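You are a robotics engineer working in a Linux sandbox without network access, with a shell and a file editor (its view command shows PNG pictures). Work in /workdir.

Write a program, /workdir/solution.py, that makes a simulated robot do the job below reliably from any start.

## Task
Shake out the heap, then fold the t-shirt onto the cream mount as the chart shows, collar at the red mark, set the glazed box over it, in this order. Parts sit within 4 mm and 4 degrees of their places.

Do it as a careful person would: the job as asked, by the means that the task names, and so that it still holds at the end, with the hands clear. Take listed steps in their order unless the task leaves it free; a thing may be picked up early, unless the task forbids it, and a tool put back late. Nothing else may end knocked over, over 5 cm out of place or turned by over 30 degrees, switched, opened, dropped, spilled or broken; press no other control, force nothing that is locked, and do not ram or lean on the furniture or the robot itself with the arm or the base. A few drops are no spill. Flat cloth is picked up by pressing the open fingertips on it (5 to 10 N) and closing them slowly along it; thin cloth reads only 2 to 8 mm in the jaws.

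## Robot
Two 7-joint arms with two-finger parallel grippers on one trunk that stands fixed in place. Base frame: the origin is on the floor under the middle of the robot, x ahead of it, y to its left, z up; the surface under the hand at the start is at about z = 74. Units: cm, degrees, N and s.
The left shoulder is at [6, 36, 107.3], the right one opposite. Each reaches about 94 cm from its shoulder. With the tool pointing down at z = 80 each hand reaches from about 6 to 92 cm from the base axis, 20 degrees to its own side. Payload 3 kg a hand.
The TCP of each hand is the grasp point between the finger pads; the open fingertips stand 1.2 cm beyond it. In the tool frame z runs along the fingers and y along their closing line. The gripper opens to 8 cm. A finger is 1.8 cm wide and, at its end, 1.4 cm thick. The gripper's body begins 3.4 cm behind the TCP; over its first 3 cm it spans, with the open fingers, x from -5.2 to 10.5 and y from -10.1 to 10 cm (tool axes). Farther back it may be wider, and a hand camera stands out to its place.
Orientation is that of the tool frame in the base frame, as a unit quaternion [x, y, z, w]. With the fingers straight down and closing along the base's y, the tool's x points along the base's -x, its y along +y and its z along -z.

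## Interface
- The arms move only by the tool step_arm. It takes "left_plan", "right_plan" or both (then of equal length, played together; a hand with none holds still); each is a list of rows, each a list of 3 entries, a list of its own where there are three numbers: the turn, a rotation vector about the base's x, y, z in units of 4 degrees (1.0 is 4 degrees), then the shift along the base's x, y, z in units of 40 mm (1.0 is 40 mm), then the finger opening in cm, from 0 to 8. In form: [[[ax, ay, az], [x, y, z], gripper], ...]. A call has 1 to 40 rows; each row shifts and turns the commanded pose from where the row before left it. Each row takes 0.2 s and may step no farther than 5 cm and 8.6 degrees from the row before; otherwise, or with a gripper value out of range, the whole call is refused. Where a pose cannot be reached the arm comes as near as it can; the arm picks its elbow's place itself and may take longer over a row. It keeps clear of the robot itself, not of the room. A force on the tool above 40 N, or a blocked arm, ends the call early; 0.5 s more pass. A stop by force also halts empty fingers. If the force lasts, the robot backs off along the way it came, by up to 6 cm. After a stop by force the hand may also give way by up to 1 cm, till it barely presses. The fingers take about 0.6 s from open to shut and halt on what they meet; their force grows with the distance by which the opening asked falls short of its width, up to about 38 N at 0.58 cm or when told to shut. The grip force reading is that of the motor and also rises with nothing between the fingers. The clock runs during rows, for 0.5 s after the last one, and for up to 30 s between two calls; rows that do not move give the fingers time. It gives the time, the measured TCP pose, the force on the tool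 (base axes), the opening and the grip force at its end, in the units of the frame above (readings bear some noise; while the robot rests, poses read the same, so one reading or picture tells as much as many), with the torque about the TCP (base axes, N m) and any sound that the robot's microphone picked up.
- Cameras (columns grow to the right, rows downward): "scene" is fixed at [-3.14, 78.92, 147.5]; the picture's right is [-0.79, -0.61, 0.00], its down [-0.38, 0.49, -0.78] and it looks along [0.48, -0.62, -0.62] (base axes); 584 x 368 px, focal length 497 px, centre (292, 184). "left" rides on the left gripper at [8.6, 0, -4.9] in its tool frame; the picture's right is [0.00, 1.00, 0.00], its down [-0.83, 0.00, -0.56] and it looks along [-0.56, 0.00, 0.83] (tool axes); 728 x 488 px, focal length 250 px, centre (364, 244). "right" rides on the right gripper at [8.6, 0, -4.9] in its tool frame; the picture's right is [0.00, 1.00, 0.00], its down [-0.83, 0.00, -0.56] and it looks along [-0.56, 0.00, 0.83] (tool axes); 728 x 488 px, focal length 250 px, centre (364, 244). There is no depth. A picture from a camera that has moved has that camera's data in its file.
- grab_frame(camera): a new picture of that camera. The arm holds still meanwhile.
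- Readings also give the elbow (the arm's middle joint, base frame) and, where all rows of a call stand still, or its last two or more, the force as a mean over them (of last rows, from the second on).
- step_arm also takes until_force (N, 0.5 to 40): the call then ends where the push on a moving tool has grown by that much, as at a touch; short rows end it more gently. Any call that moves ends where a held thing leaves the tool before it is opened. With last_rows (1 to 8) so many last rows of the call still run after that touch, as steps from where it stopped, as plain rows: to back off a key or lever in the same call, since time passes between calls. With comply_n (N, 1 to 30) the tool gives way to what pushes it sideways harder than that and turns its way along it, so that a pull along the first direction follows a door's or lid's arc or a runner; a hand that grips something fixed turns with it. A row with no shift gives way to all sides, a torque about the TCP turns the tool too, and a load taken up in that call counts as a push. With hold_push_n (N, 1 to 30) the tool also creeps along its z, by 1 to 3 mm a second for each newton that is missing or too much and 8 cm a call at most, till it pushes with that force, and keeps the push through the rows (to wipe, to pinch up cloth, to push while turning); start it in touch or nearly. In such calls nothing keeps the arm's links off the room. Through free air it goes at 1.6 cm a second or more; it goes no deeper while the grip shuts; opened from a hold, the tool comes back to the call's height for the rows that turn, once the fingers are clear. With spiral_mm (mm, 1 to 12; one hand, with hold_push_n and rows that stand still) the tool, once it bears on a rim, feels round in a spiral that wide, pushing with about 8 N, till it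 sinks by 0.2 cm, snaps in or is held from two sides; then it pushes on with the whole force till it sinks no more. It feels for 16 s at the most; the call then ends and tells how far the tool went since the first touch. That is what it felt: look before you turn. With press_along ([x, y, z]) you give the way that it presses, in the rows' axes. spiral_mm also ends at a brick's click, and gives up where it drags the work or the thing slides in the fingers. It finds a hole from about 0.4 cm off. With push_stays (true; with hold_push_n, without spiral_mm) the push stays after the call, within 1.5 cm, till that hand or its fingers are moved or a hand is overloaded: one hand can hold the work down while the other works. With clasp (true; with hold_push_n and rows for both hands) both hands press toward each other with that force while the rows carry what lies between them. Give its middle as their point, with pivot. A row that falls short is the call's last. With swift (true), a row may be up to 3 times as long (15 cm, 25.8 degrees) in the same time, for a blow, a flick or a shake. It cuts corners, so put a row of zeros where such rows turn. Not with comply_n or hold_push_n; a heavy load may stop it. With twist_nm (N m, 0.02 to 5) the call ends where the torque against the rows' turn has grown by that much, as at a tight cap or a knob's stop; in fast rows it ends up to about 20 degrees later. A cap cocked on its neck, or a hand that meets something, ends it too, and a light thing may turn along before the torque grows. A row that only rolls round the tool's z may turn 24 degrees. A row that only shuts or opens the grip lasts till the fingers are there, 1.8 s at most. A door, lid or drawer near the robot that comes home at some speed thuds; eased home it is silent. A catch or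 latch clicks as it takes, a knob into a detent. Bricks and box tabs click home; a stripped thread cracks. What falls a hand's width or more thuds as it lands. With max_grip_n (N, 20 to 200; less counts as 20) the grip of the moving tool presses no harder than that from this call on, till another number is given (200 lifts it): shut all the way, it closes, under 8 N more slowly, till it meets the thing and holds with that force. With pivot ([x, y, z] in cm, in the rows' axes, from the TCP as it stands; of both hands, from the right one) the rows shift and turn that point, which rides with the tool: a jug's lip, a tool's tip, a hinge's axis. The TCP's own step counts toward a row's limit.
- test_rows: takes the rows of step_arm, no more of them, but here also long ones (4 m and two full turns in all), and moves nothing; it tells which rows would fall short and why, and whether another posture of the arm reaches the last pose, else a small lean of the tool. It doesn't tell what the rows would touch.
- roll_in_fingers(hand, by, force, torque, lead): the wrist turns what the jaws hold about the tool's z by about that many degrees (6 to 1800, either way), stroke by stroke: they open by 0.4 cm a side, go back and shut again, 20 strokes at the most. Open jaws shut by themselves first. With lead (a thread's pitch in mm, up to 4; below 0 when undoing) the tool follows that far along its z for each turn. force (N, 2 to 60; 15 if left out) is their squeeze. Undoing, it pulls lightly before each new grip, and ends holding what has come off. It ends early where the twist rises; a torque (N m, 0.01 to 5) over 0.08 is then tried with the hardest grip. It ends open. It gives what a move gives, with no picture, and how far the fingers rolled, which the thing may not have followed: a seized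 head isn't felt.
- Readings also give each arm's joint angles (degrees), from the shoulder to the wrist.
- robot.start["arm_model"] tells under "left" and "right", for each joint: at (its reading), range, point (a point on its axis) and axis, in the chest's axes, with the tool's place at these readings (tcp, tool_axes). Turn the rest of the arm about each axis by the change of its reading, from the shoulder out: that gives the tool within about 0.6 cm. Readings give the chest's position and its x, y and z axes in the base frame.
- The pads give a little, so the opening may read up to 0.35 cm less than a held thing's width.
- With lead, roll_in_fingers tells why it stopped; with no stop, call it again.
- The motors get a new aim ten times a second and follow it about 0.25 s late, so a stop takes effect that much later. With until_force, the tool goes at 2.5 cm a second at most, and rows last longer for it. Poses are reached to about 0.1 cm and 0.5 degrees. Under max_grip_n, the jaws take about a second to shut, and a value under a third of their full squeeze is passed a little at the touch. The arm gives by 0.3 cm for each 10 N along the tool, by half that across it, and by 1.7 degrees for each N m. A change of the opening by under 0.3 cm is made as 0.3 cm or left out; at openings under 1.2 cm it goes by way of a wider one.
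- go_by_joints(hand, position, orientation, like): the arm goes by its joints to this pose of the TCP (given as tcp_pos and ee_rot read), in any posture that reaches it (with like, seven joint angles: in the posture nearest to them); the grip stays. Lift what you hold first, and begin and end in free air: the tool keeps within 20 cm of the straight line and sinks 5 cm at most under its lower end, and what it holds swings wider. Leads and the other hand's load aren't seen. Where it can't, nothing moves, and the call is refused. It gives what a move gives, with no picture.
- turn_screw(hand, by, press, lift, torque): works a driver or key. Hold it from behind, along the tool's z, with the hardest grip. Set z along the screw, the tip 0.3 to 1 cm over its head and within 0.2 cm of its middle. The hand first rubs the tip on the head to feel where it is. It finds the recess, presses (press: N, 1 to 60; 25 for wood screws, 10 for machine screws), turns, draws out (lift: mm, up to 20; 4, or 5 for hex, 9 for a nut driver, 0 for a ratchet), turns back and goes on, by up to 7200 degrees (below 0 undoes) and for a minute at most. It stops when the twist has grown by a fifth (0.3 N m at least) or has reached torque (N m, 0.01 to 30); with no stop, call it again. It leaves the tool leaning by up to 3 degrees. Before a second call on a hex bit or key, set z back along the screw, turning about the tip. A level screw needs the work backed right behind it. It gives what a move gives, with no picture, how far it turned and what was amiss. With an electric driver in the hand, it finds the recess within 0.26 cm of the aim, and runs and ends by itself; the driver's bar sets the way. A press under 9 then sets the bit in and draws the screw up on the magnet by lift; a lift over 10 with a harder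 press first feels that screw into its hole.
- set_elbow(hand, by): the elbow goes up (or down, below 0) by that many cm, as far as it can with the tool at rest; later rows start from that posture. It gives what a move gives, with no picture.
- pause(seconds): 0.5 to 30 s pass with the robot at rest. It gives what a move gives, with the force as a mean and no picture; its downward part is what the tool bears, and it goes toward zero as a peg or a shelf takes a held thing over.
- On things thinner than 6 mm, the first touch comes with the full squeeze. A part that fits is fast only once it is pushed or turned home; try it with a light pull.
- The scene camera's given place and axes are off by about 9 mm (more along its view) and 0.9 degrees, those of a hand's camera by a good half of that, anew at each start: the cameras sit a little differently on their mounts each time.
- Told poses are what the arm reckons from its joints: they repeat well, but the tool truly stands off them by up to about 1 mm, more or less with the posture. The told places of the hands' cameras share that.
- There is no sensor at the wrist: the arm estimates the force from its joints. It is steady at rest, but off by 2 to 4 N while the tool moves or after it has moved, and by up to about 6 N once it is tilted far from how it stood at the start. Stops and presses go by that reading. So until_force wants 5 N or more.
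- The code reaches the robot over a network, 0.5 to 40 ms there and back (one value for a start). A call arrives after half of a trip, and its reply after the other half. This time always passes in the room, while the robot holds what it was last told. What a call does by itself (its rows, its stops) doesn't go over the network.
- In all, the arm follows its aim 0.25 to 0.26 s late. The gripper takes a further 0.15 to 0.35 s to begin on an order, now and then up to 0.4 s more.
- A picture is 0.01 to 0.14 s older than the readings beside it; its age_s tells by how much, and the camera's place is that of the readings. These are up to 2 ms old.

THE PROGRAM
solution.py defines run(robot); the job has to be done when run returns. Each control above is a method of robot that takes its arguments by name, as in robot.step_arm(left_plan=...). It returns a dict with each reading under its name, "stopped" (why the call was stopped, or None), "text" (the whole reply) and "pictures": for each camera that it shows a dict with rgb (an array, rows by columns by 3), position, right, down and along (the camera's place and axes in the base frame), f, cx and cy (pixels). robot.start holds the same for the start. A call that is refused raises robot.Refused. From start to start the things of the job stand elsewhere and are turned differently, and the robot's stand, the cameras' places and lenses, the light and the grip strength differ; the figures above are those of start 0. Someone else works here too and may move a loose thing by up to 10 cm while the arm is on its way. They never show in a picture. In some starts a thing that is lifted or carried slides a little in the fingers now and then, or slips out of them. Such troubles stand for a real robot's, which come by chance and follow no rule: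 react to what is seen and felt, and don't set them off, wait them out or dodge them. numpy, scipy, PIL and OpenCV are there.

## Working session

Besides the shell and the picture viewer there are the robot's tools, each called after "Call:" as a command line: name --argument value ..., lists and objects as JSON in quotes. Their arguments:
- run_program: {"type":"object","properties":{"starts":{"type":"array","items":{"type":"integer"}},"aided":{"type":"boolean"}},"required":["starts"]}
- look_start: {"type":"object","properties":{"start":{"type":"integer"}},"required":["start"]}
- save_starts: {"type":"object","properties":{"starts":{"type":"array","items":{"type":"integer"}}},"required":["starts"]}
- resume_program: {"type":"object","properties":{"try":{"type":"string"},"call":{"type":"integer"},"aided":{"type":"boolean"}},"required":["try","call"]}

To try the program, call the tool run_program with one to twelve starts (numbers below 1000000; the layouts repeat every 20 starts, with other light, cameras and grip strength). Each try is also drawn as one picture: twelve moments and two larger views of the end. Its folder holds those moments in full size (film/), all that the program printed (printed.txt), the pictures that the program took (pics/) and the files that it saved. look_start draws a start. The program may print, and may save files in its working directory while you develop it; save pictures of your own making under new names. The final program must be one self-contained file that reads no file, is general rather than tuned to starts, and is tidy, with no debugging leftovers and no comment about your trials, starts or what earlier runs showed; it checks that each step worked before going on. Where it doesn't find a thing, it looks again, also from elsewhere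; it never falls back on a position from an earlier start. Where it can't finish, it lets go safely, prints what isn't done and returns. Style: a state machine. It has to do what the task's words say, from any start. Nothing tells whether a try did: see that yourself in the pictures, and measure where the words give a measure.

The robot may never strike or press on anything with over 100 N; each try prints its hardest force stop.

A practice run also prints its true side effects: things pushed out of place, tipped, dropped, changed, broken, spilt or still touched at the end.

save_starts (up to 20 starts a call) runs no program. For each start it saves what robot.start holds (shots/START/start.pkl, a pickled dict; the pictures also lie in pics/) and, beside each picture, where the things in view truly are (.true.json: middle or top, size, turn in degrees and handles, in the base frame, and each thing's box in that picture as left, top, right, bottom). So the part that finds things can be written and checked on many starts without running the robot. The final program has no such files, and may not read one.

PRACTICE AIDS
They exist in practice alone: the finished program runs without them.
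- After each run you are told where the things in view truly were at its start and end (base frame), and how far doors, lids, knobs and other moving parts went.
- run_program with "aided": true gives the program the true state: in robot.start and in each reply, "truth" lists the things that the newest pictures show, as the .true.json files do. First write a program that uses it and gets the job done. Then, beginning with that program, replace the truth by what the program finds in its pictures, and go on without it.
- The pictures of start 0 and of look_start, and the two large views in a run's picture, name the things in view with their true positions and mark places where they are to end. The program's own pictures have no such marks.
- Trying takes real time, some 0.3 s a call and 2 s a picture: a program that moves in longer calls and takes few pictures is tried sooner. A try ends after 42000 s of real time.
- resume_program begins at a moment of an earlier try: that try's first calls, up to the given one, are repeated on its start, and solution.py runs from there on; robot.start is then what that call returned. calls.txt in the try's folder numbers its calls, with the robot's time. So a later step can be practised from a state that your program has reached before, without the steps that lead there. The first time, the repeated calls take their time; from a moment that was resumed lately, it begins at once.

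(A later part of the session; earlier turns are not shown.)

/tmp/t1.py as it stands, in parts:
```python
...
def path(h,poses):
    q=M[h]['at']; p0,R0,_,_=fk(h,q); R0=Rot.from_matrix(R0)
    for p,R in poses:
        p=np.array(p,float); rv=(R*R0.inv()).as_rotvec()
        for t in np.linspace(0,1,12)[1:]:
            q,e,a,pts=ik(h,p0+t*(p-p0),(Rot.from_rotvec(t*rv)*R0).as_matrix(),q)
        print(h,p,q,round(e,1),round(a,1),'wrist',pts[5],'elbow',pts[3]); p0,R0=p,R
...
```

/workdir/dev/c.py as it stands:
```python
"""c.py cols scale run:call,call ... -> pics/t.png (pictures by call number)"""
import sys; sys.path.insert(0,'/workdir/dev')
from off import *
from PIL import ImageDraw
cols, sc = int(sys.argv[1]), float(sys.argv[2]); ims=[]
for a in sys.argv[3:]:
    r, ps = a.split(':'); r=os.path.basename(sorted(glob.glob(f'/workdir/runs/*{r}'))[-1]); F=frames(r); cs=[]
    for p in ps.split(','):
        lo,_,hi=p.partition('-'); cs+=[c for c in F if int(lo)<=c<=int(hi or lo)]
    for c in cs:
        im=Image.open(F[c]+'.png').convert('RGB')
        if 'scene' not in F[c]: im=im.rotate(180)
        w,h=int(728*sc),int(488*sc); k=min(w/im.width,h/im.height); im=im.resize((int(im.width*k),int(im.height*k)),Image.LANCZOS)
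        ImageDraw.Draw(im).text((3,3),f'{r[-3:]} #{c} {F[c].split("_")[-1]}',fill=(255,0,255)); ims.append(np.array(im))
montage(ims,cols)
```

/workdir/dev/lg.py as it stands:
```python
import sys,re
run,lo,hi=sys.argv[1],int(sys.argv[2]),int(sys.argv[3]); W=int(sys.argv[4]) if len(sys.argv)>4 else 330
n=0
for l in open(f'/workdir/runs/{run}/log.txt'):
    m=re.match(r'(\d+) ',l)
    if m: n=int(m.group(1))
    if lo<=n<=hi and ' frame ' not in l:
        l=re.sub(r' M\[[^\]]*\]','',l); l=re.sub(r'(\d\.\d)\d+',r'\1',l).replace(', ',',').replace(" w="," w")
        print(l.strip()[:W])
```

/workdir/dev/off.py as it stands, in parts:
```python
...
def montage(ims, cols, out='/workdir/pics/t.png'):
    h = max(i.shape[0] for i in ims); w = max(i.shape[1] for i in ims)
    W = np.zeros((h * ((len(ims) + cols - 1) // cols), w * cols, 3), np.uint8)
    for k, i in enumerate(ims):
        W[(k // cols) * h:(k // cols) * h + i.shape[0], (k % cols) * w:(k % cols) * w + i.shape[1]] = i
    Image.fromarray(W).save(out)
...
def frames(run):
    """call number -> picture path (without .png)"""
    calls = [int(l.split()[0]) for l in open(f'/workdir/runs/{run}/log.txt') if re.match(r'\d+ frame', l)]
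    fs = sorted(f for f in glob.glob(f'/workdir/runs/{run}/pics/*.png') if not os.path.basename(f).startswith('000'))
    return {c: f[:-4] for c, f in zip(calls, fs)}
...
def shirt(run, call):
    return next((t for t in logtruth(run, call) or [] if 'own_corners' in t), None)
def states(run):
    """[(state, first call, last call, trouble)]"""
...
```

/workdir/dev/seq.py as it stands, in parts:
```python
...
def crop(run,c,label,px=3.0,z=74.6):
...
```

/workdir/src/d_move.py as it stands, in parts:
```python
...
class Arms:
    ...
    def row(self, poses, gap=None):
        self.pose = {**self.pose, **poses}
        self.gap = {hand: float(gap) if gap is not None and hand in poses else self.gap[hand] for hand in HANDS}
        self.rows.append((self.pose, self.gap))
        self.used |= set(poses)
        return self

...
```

View /workdir/pics/t.png

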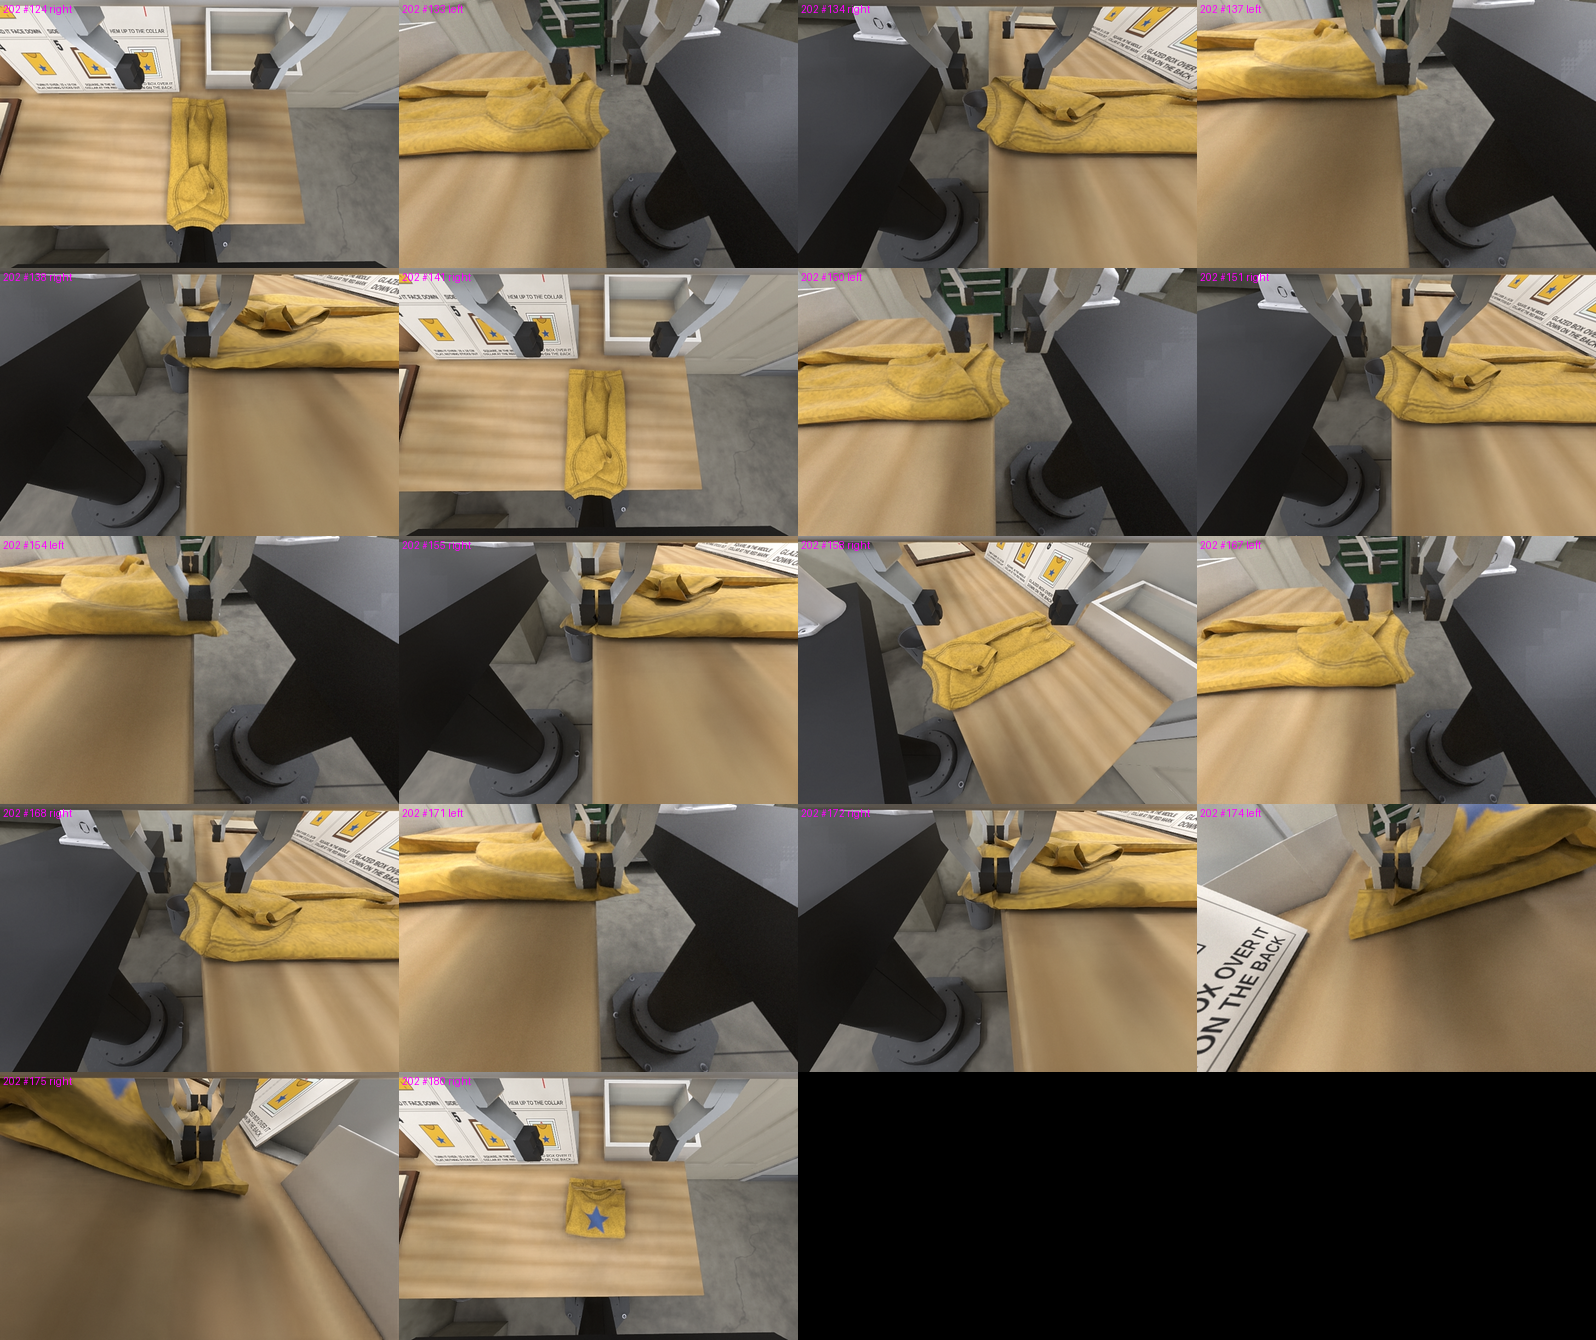

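```bash
cd /workdir; COLS=10 PX=3.2 python3 dev/seq.py 018_start160 018_start181 018_start202 018_start223 018_start244 018_start265 018_start287 018_start308 018_start330 018_start353 018_start374 018_start396
```

```text
(no output)
```

View /workdir/pics/t.png

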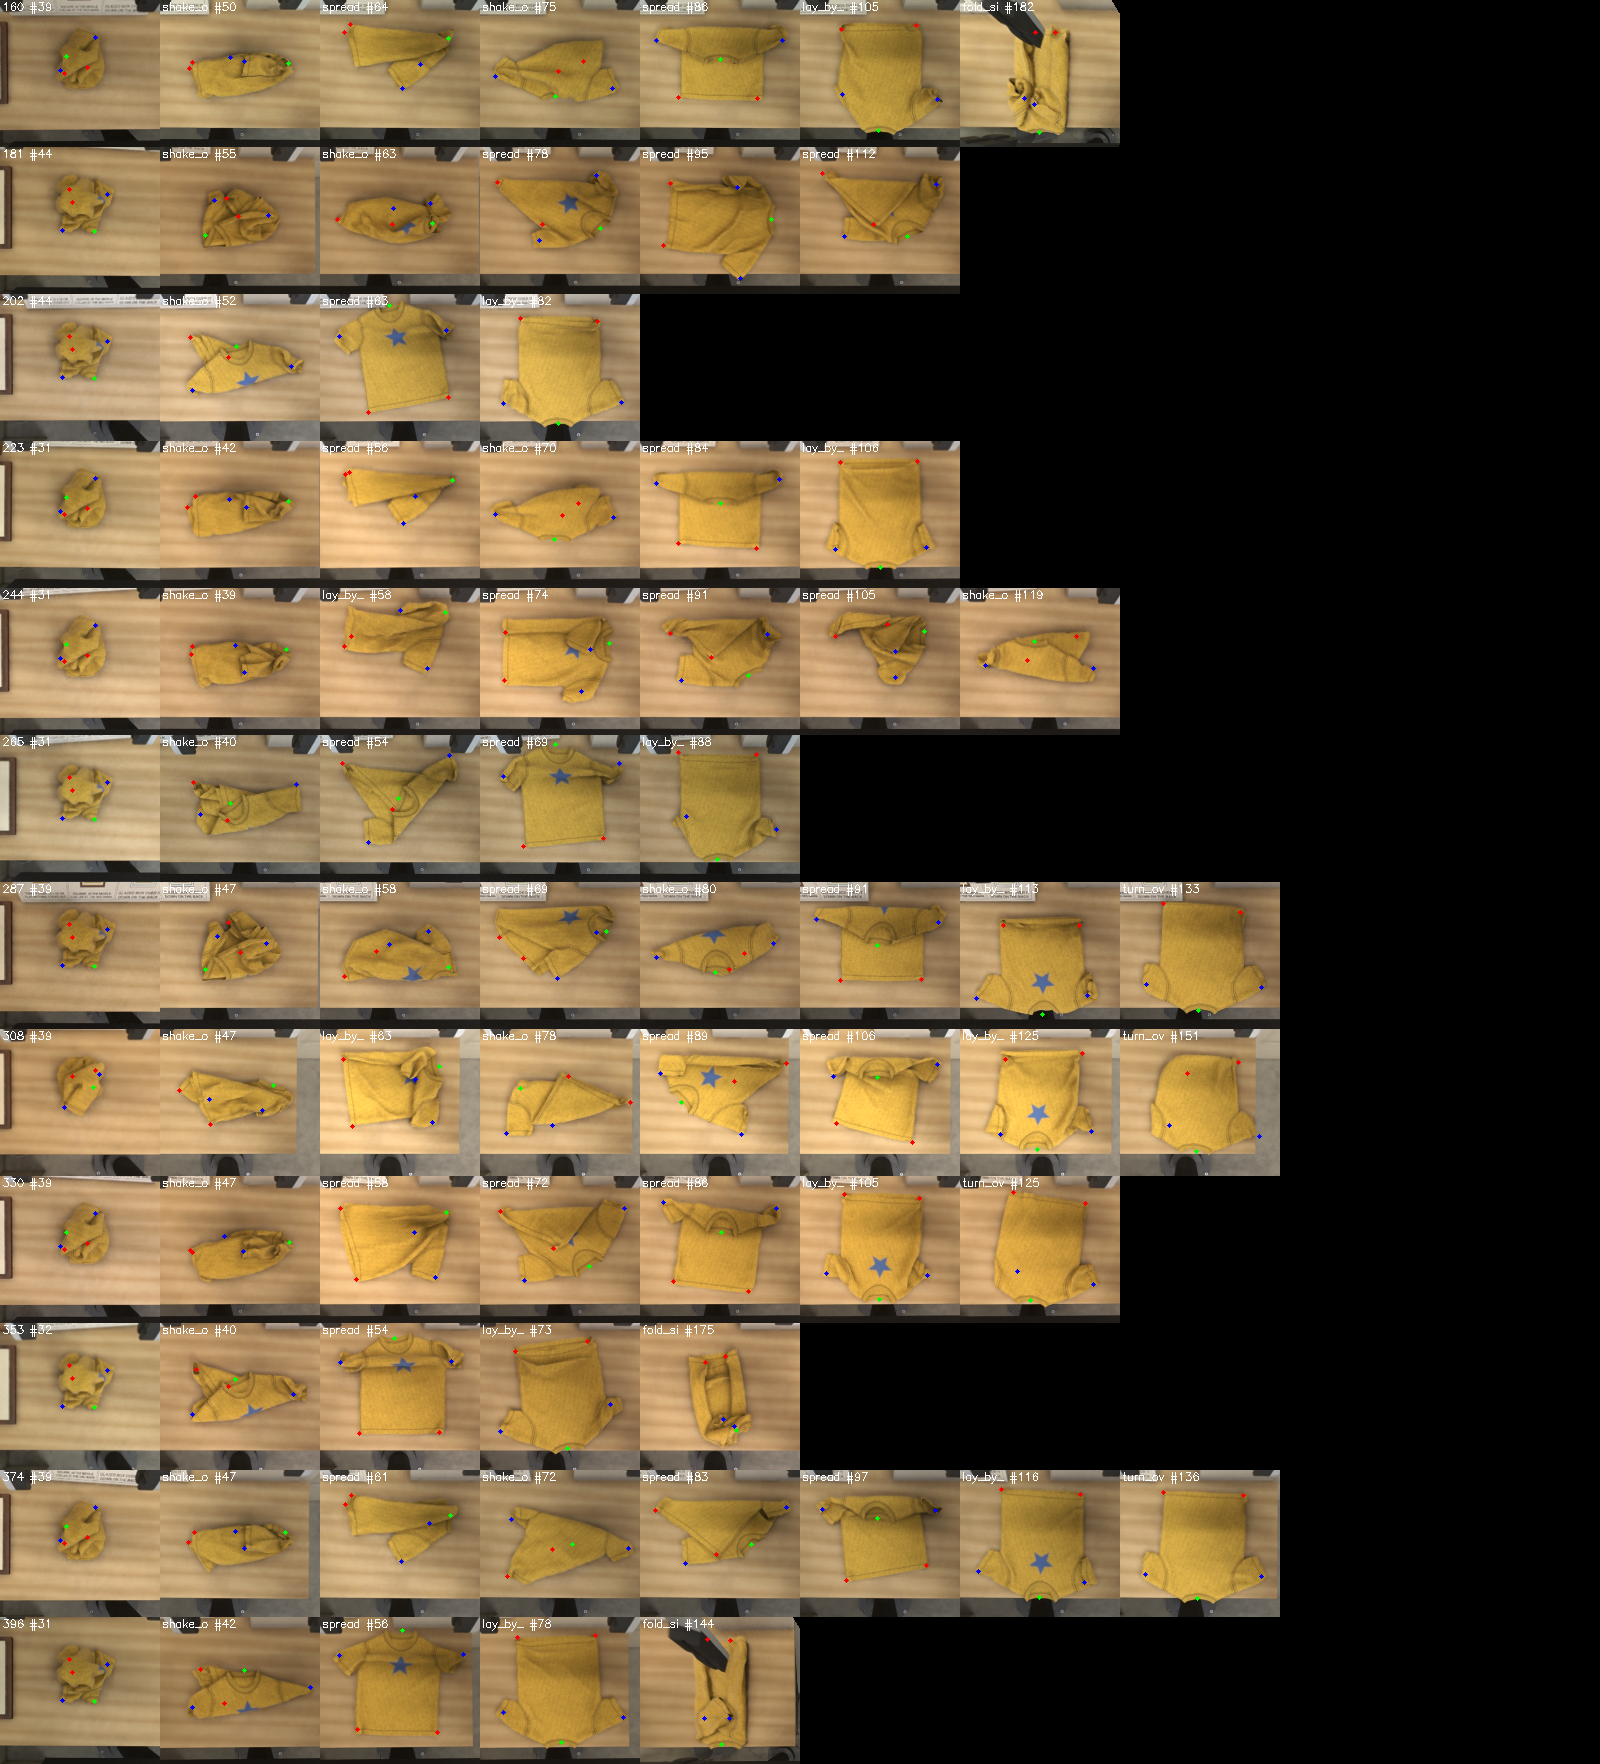

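```bash
cd /workdir; cat > dev/fseq.py <<'E'
"""fseq.py RUN... : top-down crops of looks in fold stages"""
import sys; sys.path.insert(0,'/workdir/dev')
from off import *
from seq import crop
px=float(os.environ.get('PX',4)); cols=int(os.environ.get('COLS',8)); ims=[]
want=os.environ.get('ST','fold_sides').split(',')
for r in sys.argv[1:]:
    r=os.path.basename(sorted(glob.glob(f'/workdir/runs/*{r}'))[-1]); S=states(r); F=frames(r); row=[]
    for st in S:
        cs=[c for c in F if st[1]<=c<=st[2]]
        if st[0] in want and cs and len(row)<int(os.environ.get('N',4)): row.append(crop(r,cs[0],f'{r[-3:]} #{cs[0]}',px))
    if row: ims+=row+[np.zeros_like(row[0])]*(-len(row)%int(os.environ.get('N',4)))
montage(ims,cols)
E
N=3 COLS=6 PX=5.2 python3 dev/fseq.py 018_start160 018_start202 018_start223 018_start265 018_start287 018_start353 018_start374 018_start396
```

```text
(no output)
```

View /workdir/pics/t.png

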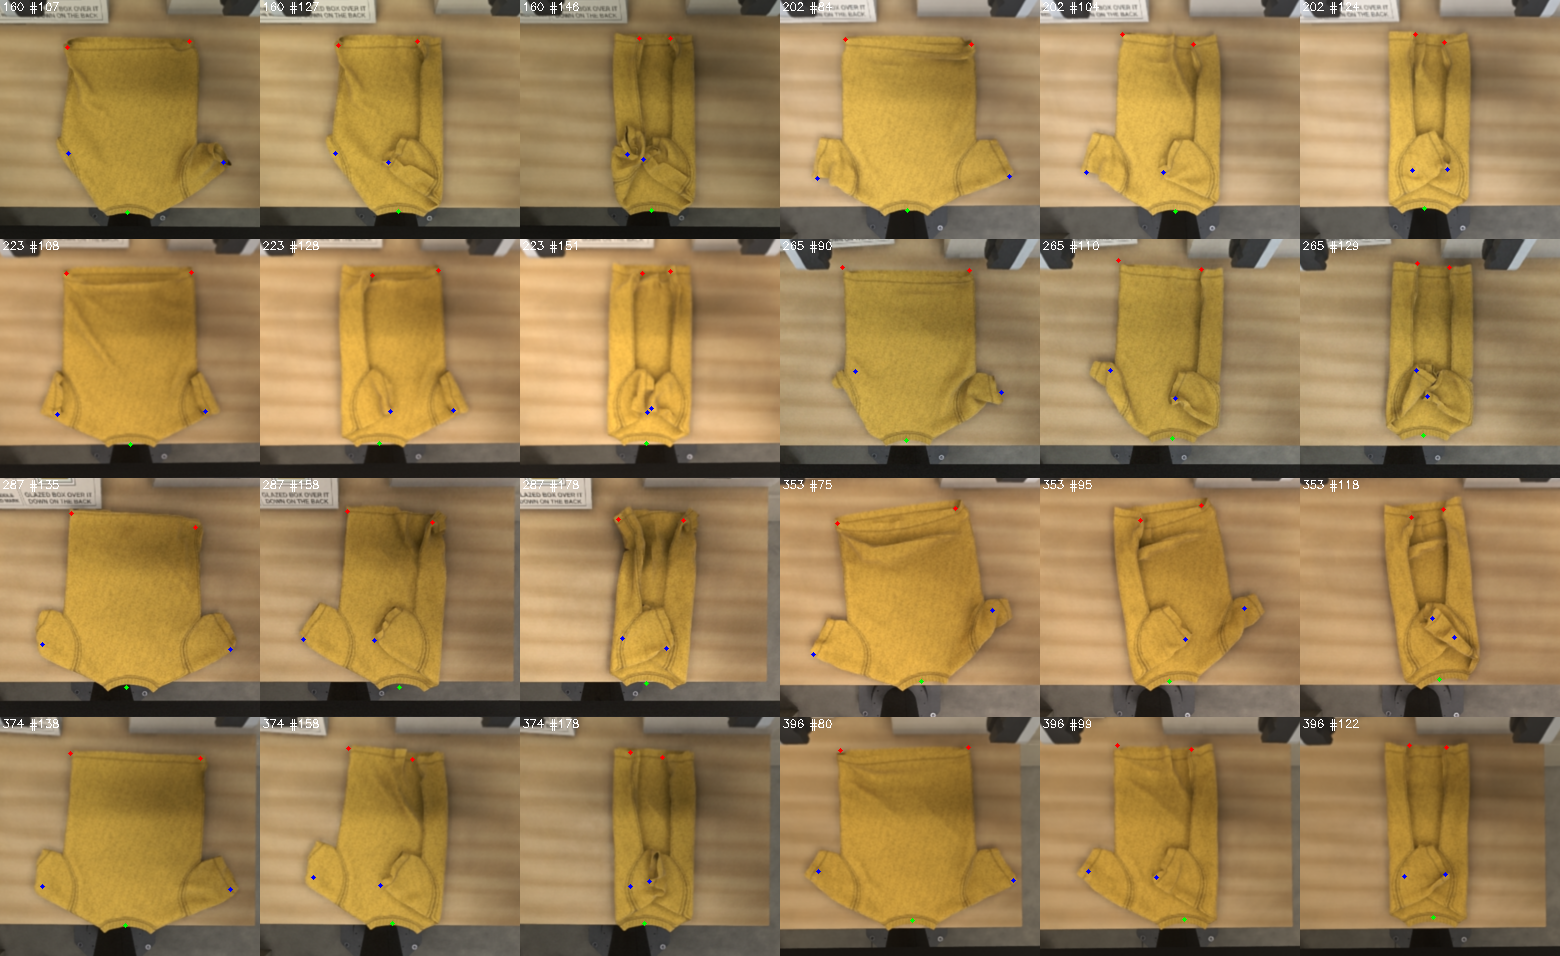

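```bash
cd /workdir; python3 dev/c.py 5 0.44 018_start202:180-218 018_start223:196-233 018_start374:234-268; python3 -c "
from PIL import Image; print(Image.open('/workdir/pics/t.png').size)"
```

```text
(1600, 1712)
```

View /workdir/pics/t.png

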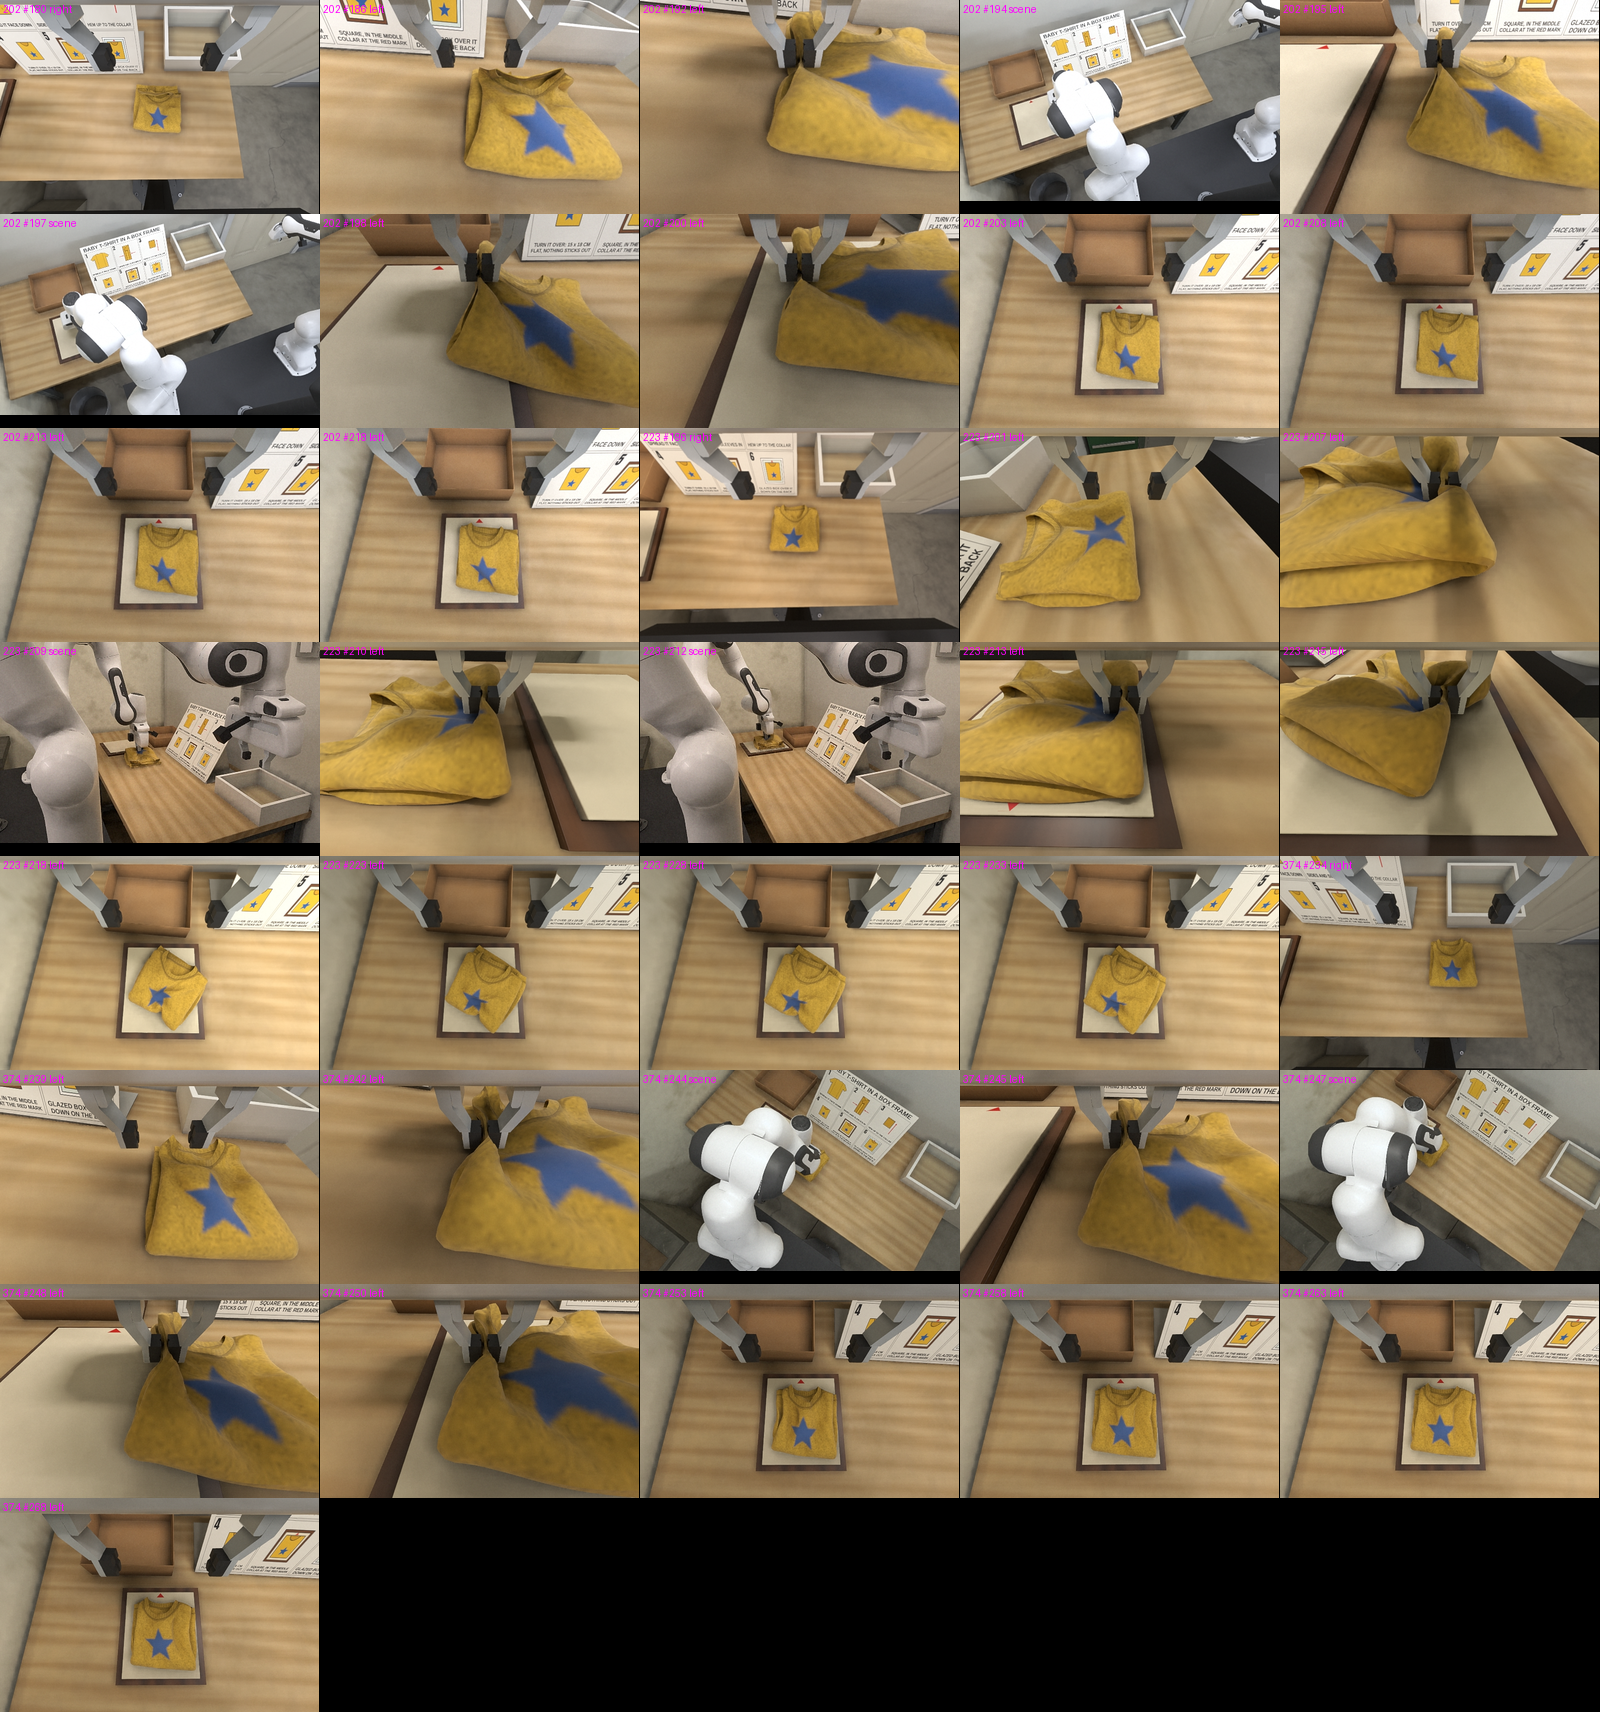

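View /workdir/runs/018_start374/film.png

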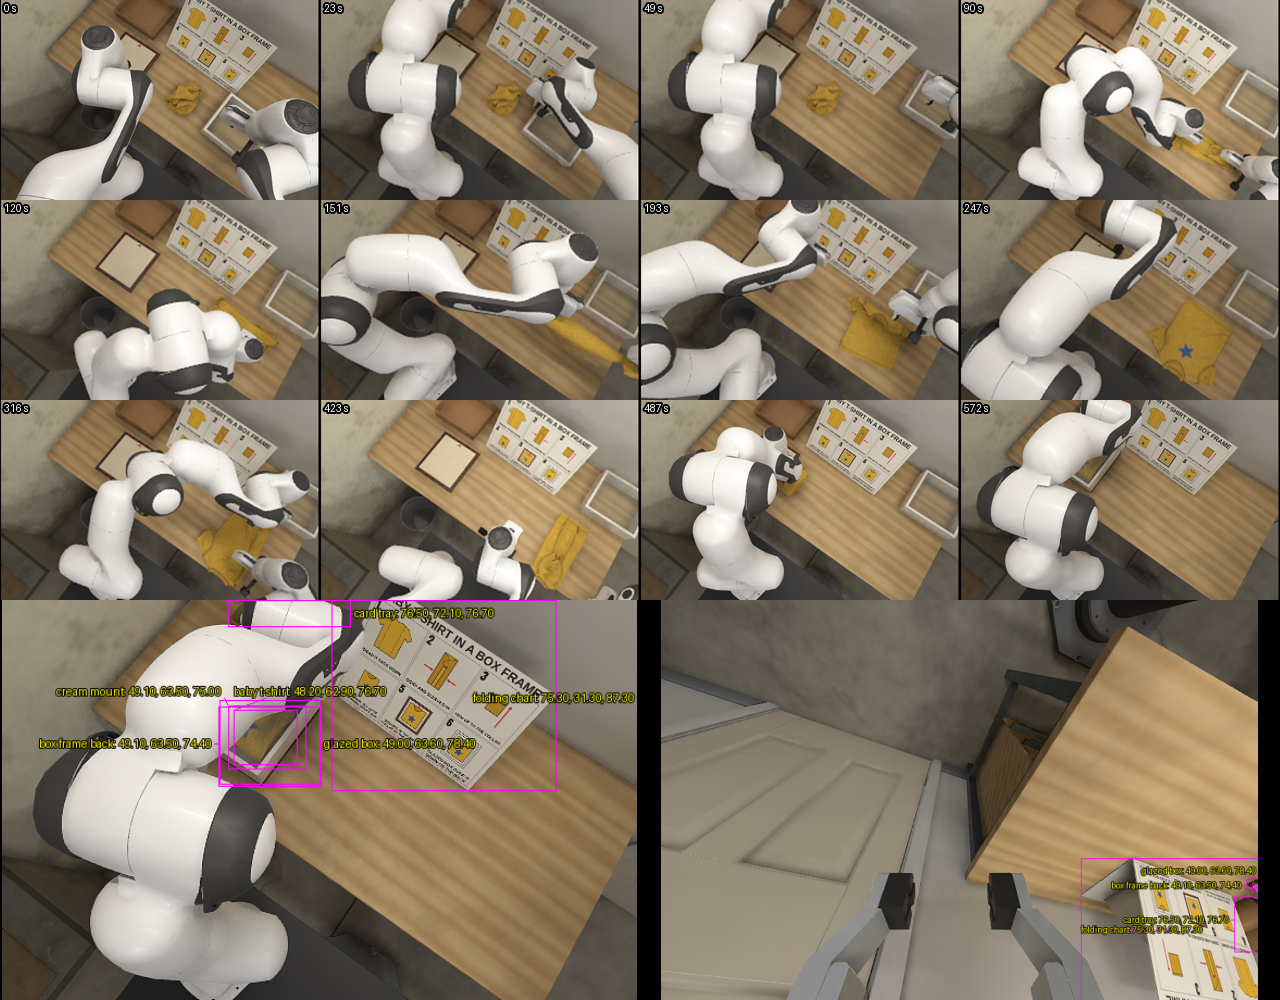

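```bash
cd /workdir; python3 dev/lg.py 018_start374 234 268 260; python3 - <<'E'
import sys; sys.path.insert(0,'/workdir/dev')
from off import *
for r,cs in (('018_start374',(178,234,239,253,258,263,268)),('018_start202',(158,180,203,208,213,218))):
    for c in cs:
        print(r,c,shirt(r,c))
print(json.load(open('/workdir/shots/0/pics/000_scene.true.json'))['things'][0])
E
```

```text
235 t=467.5 w8456 n=7 ['swift'] l [53.9,42.0,110.9] F[-0.4,-0.7,-1.0] g7.9/0 J[-125,24,124,126,-21,69,10] E11 | r [54.0,-41.8,110.9] F[0.7,-0.6,2.8] g7.9/0 J[21,-14,-26,127,-6,66,-2] E3
236 t=472.8 w8469 n=0 ['hand','position','orientation','like'] l [54.0,42.0,111.0] F[0.1,0.0,-0.4] g7.9/0 J[-8,-12,0,127,0,66,-7] E-0
237 test every row is in reach
238 t=475.9 w8476 n=9 ['swift'] l [51.6,2.8,82.6] F[-0.2,0.2,0.0] g4.5/0 J[17,26,17,126,-7,26,40] E4 | r [49.9,-44.1,103.9] F[-1.1,1.0,2.4] g4.5/0 J[18,-17,-27,140,-10,56,-3] E4
240 t=477.1 w8489 n=3 [] l [51.8,2.9,76.7] F[-0.8,-1.4,-0.2] g4.5/0 J[20,34,14,124,-10,20,42] E4
241 t=480.3 w8565 n=10 ['hold_push_n'] l [51.9,2.6,75.9] F[-0.9,-2.8,7.7] g0.5/34 J[20,36,14,123,-10,20,42] E4
243 t=484.7 w8658 n=19 [] l [49.3,44.2,78.0] F[-1.1,-2.0,-0.3] g0.5/34 J[-20,20,7,147,-12,13,-2] E2
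246 t=486.8 w8703 n=8 [] l [49.4,56.0,79.0] F[0.0,0.6,-1.5] g0.5/34 J[-34,22,7,140,-9,18,-18] E2
249 t=489.6 w8784 n=11 [] l [49.6,68.2,77.7] F[-0.5,0.6,4.3] g0.5/34 J[-45,30,7,127,-10,23,-30] E2
251 t=492.9 w8847 n=6 [] l [49.5,68.0,88.4] F[-0.9,-0.5,-1.6] g4.9/0 J[-47,16,10,129,-4,36,-33] E2
STATE centre_shirt
252 t=494.1 w8850 n=3 ['swift'] l [55.0,63.5,97.3] F[-1.3,-1.9,0.3] g7.9/0 J[-36,20,11,104,-13,76,-20] E2
254 t=495.9 w8862 n=4 ['swift'] l [48.5,62.5,78.9] F[0.0,0.4,-0.1] g7.9/0 J[-41,24,8,136,-9,20,-29] E2
255 t=498.2 w8908 n=9 ['hold_push_n'] l [49.0,63.5,77.5] F[-2.8,-2.9,4.0] g7.9/0 J[-41,27,7,134,-8,20,-27] E2
256 t=499.1 w8921 n=2 [] l [48.8,63.5,81.3] F[-0.5,-0.4,-0.9] g7.9/0 J[-42,21,8,135,-6,24,-28] E2
STATE centre_shirt
257 t=500.6 w8924 n=5 ['swift'] l [55.1,63.5,97.3] F[-0.2,-1.6,0.2] g7.9/0 J[-34,20,9,104,-13,77,-20] E1
259 t=503.0 w8942 n=4 ['swift'] l [48.5,62.6,79.0] F[-0.6,0.9,-0.8] g7.9/0 J[-39,24,6,136,-7,21,-28] E2
260 t=505.3 w9011 n=9 ['hold_push_n'] l [48.9,63.5,77.6] F[-2.2,-3.8,3.3] g7.9/0 J[-39,27,5,134,-7,20,-27] E2
261 t=507.0 w9030 n=2 [] l [48.9,63.6,81.3] F[-1.7,-0.8,-1.3] g7.9/0 J[-40,21,6,135,-6,24,-28] E1
STATE centre_shirt
262 t=508.7 w9034 n=5 ['swift'] l [55.0,63.4,97.2] F[0.7,-1.3,-0.7] g7.9/0 J[-32,20,7,104,-12,76,-20] E1
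264 t=510.5 w9045 n=4 ['swift'] l [48.7,62.6,79.0] F[0.2,0.1,-1.2] g7.9/0 J[-38,24,5,135,-6,21,-30] E1
265 t=512.8 w9100 n=9 ['hold_push_n'] l [48.9,63.5,77.5] F[-1.3,-4.9,3.6] g7.9/0 J[-38,27,4,134,-5,19,-29] E1
266 t=513.7 w9121 n=2 [] l [48.8,63.5,81.3] F[-0.3,-0.1,-0.9] g7.9/0 J[-39,21,5,135,-4,24,-30] E1
STATE centre_shirt
267 t=515.3 w9126 n=5 ['swift'] l [55.0,63.4,97.3] F[-0.6,-1.3,0.7] g7.9/0 J[-31,20,5,104,-12,76,-21] E1
STATE fetch_box
018_start374 178 {'centre': [43.9, -4.2, 74.7], 'corners': [[28.4, 2.8, 74.3], [29.0, -10.9, 74.4], [61.1, -11.8, 74.7], [62.1, 2.7, 74.4]], 'top_z': 78.2, 'own_corners': [[61.1, -0.4, 75.5], [60.3, -6.6, 75.4], [35.4, -0.5, 74.7], [36.4, -4.1, 75.9]], 'lies_open': 0.53, 'neck': [28.2, -3.2, 74.2]}
018_start374 234 {'centre': [50.8, -3.9, 75.3], 'corners': [[43.5, 3.4, 75.0], [43.6, -11.8, 74.7], [58.7, -11.2, 74.8], [58.9, 3.5, 75.1]], 'top_z': 77.9, 'own_corners': [[58.4, -0.3, 74.9], [57.8, -5.9, 75.5], [52.8, -0.4, 76.0], [49.2, -2.0, 74.5]], 'lies_open': 0.27, 'neck': [58.7, -3.0, 75.4]}
018_start374 239 {'centre': [50.8, -3.9, 75.3], 'corners': [[43.5, 3.4, 75.0], [43.6, -11.8, 74.7], [58.7, -11.2, 74.8], [58.9, 3.5, 75.1]], 'top_z': 77.9, 'own_corners': [[58.4, -0.3, 74.9], [57.8, -5.9, 75.5], [52.8, -0.4, 76.0], [49.2, -2.0, 74.5]], 'lies_open': 0.27, 'neck': [58.7, -3.0, 75.4]}
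018_start374 253 {'centre': [47.9, 62.4, 76.8], 'corners': [[39.9, 55.5, 76.6], [55.0, 54.2, 76.7], [56.6, 69.7, 76.1], [41.6, 70.2, 76.5]], 'top_z': 79.1, 'own_corners': [[56.1, 66.9, 76.4], [54.4, 60.1, 76.8], [50.4, 64.7, 76.4], [46.5, 63.8, 76.0]], 'lies_open': 0.27, 'neck': [55.9, 62.6, 76.2]}
018_start374 258 {'centre': [48.1, 62.6, 76.7], 'corners': [[40.1, 55.5, 77.0], [55.1, 54.3, 76.7], [56.0, 70.5, 76.4], [41.5, 70.2, 76.5]], 'top_z': 79.0, 'own_corners': [[56.2, 67.4, 76.4], [54.4, 60.2, 76.7], [50.6, 65.2, 76.4], [46.5, 63.8, 76.0]], 'lies_open': 0.27, 'neck': [56.3, 62.9, 76.2]}
018_start374 263 {'centre': [48.1, 62.7, 76.7], 'corners': [[40.5, 55.3, 76.4], [55.1, 54.3, 76.6], [56.1, 70.5, 76.5], [41.5, 70.2, 76.5]], 'top_z': 78.9, 'own_corners': [[56.2, 67.4, 76.4], [54.5, 60.3, 76.7], [50.6, 65.3, 76.5], [46.5, 63.8, 76.0]], 'lies_open': 0.28, 'neck': [56.4, 63.0, 76.2]}
018_start374 268 {'centre': [48.2, 62.9, 76.7], 'corners': [[40.6, 55.3, 76.5], [55.2, 54.5, 76.7], [56.2, 70.7, 76.3], [41.4, 70.2, 76.4]], 'top_z': 78.9, 'own_corners': [[56.3, 67.6, 76.4], [54.5, 60.5, 76.7], [50.6, 65.7, 76.6], [46.6, 63.9, 76.0]], 'lies_open': 0.28, 'neck': [56.5, 63.3, 76.3]}
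018_start202 158 {'centre': [41.6, 0.3, 74.7], 'corners': [[27.1, 8.0, 74.2], [27.8, -7.0, 74.6], [59.1, -7.2, 74.2], [59.4, 8.3, 74.4]], 'top_z': 76.9, 'own_corners': [[58.8, 3.4, 75.5], [57.4, -2.2, 74.9], [33.3, 3.7, 75.2], [34.0, -3.1, 76.3]], 'lies_open': 0.54, 'neck': [26.6, 1.2, 73.0]}
018_start202 180 {'centre': [50.0, 0.3, 75.4], 'corners': [[42.2, -6.6, 75.2], [58.8, -6.8, 74.2], [59.4, 8.0, 74.2], [44.0, 8.6, 75.0]], 'top_z': 79.8, 'own_corners': [[58.4, 3.4, 75.7], [57.4, -2.2, 75.1], [51.3, 2.7, 76.2], [51.1, 3.6, 74.5]], 'lies_open': 0.28, 'neck': [54.1, 0.6, 78.0]}
018_start202 203 {'centre': [48.1, 61.1, 76.8], 'corners': [[39.9, 55.0, 77.4], [56.2, 53.2, 75.8], [57.3, 68.2, 75.7], [42.4, 69.3, 76.4]], 'top_z': 79.2, 'own_corners': [[56.9, 64.1, 76.7], [55.2, 57.9, 76.3], [49.6, 63.3, 77.6], [48.8, 63.2, 76.0]], 'lies_open': 0.27, 'neck': [56.0, 60.8, 77.0]}
018_start202 208 {'centre': [48.2, 61.4, 76.8], 'corners': [[40.3, 55.3, 78.2], [56.2, 53.2, 75.8], [57.4, 68.3, 76.6], [42.2, 69.3, 76.3]], 'top_z': 79.6, 'own_corners': [[56.9, 64.3, 76.6], [55.2, 58.0, 76.1], [49.7, 63.7, 77.5], [48.8, 63.3, 76.0]], 'lies_open': 0.27, 'neck': [56.1, 61.3, 77.2]}
018_start202 213 {'centre': [48.2, 61.5, 76.8], 'corners': [[40.4, 55.3, 78.2], [56.2, 53.2, 75.8], [57.3, 68.4, 76.6], [42.2, 69.4, 76.3]], 'top_z': 79.6, 'own_corners': [[56.9, 64.3, 76.6], [55.2, 58.0, 76.1], [49.7, 63.8, 77.5], [48.8, 63.4, 76.0]], 'lies_open': 0.27, 'neck': [56.1, 61.4, 77.2]}
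018_start202 218 {'centre': [48.2, 61.5, 76.8], 'corners': [[40.4, 55.4, 78.2], [56.2, 53.2, 75.8], [57.3, 68.4, 76.6], [42.2, 69.4, 76.3]], 'top_z': 79.6, 'own_corners': [[56.9, 64.3, 76.6], [55.2, 58.0, 76.1], [49.7, 63.8, 77.5], [48.8, 63.4, 76.0]], 'lies_open': 0.27, 'neck': [56.1, 61.5, 77.2]}
{'name': 'baby t-shirt', 'centre': [45.0, 25.0, 77.1], 'corners': [[36.4, 29.4, 74.7], [37.3, 19.7, 74.2], [50.8, 18.9, 74.7], [54.3, 25.4, 76.2]], 'top_z': 83.1, 'own_corners': [[41.8, 22.7, 74.1], [40.0, 29.7, 74.1], [41.1, 31.1, 74.1], [51.4, 20.1, 74.1]], 'lies_open': 0.21, 'neck': [45.3, 29.2, 77.8], 'box': [227, 221, 309, 293]}
```

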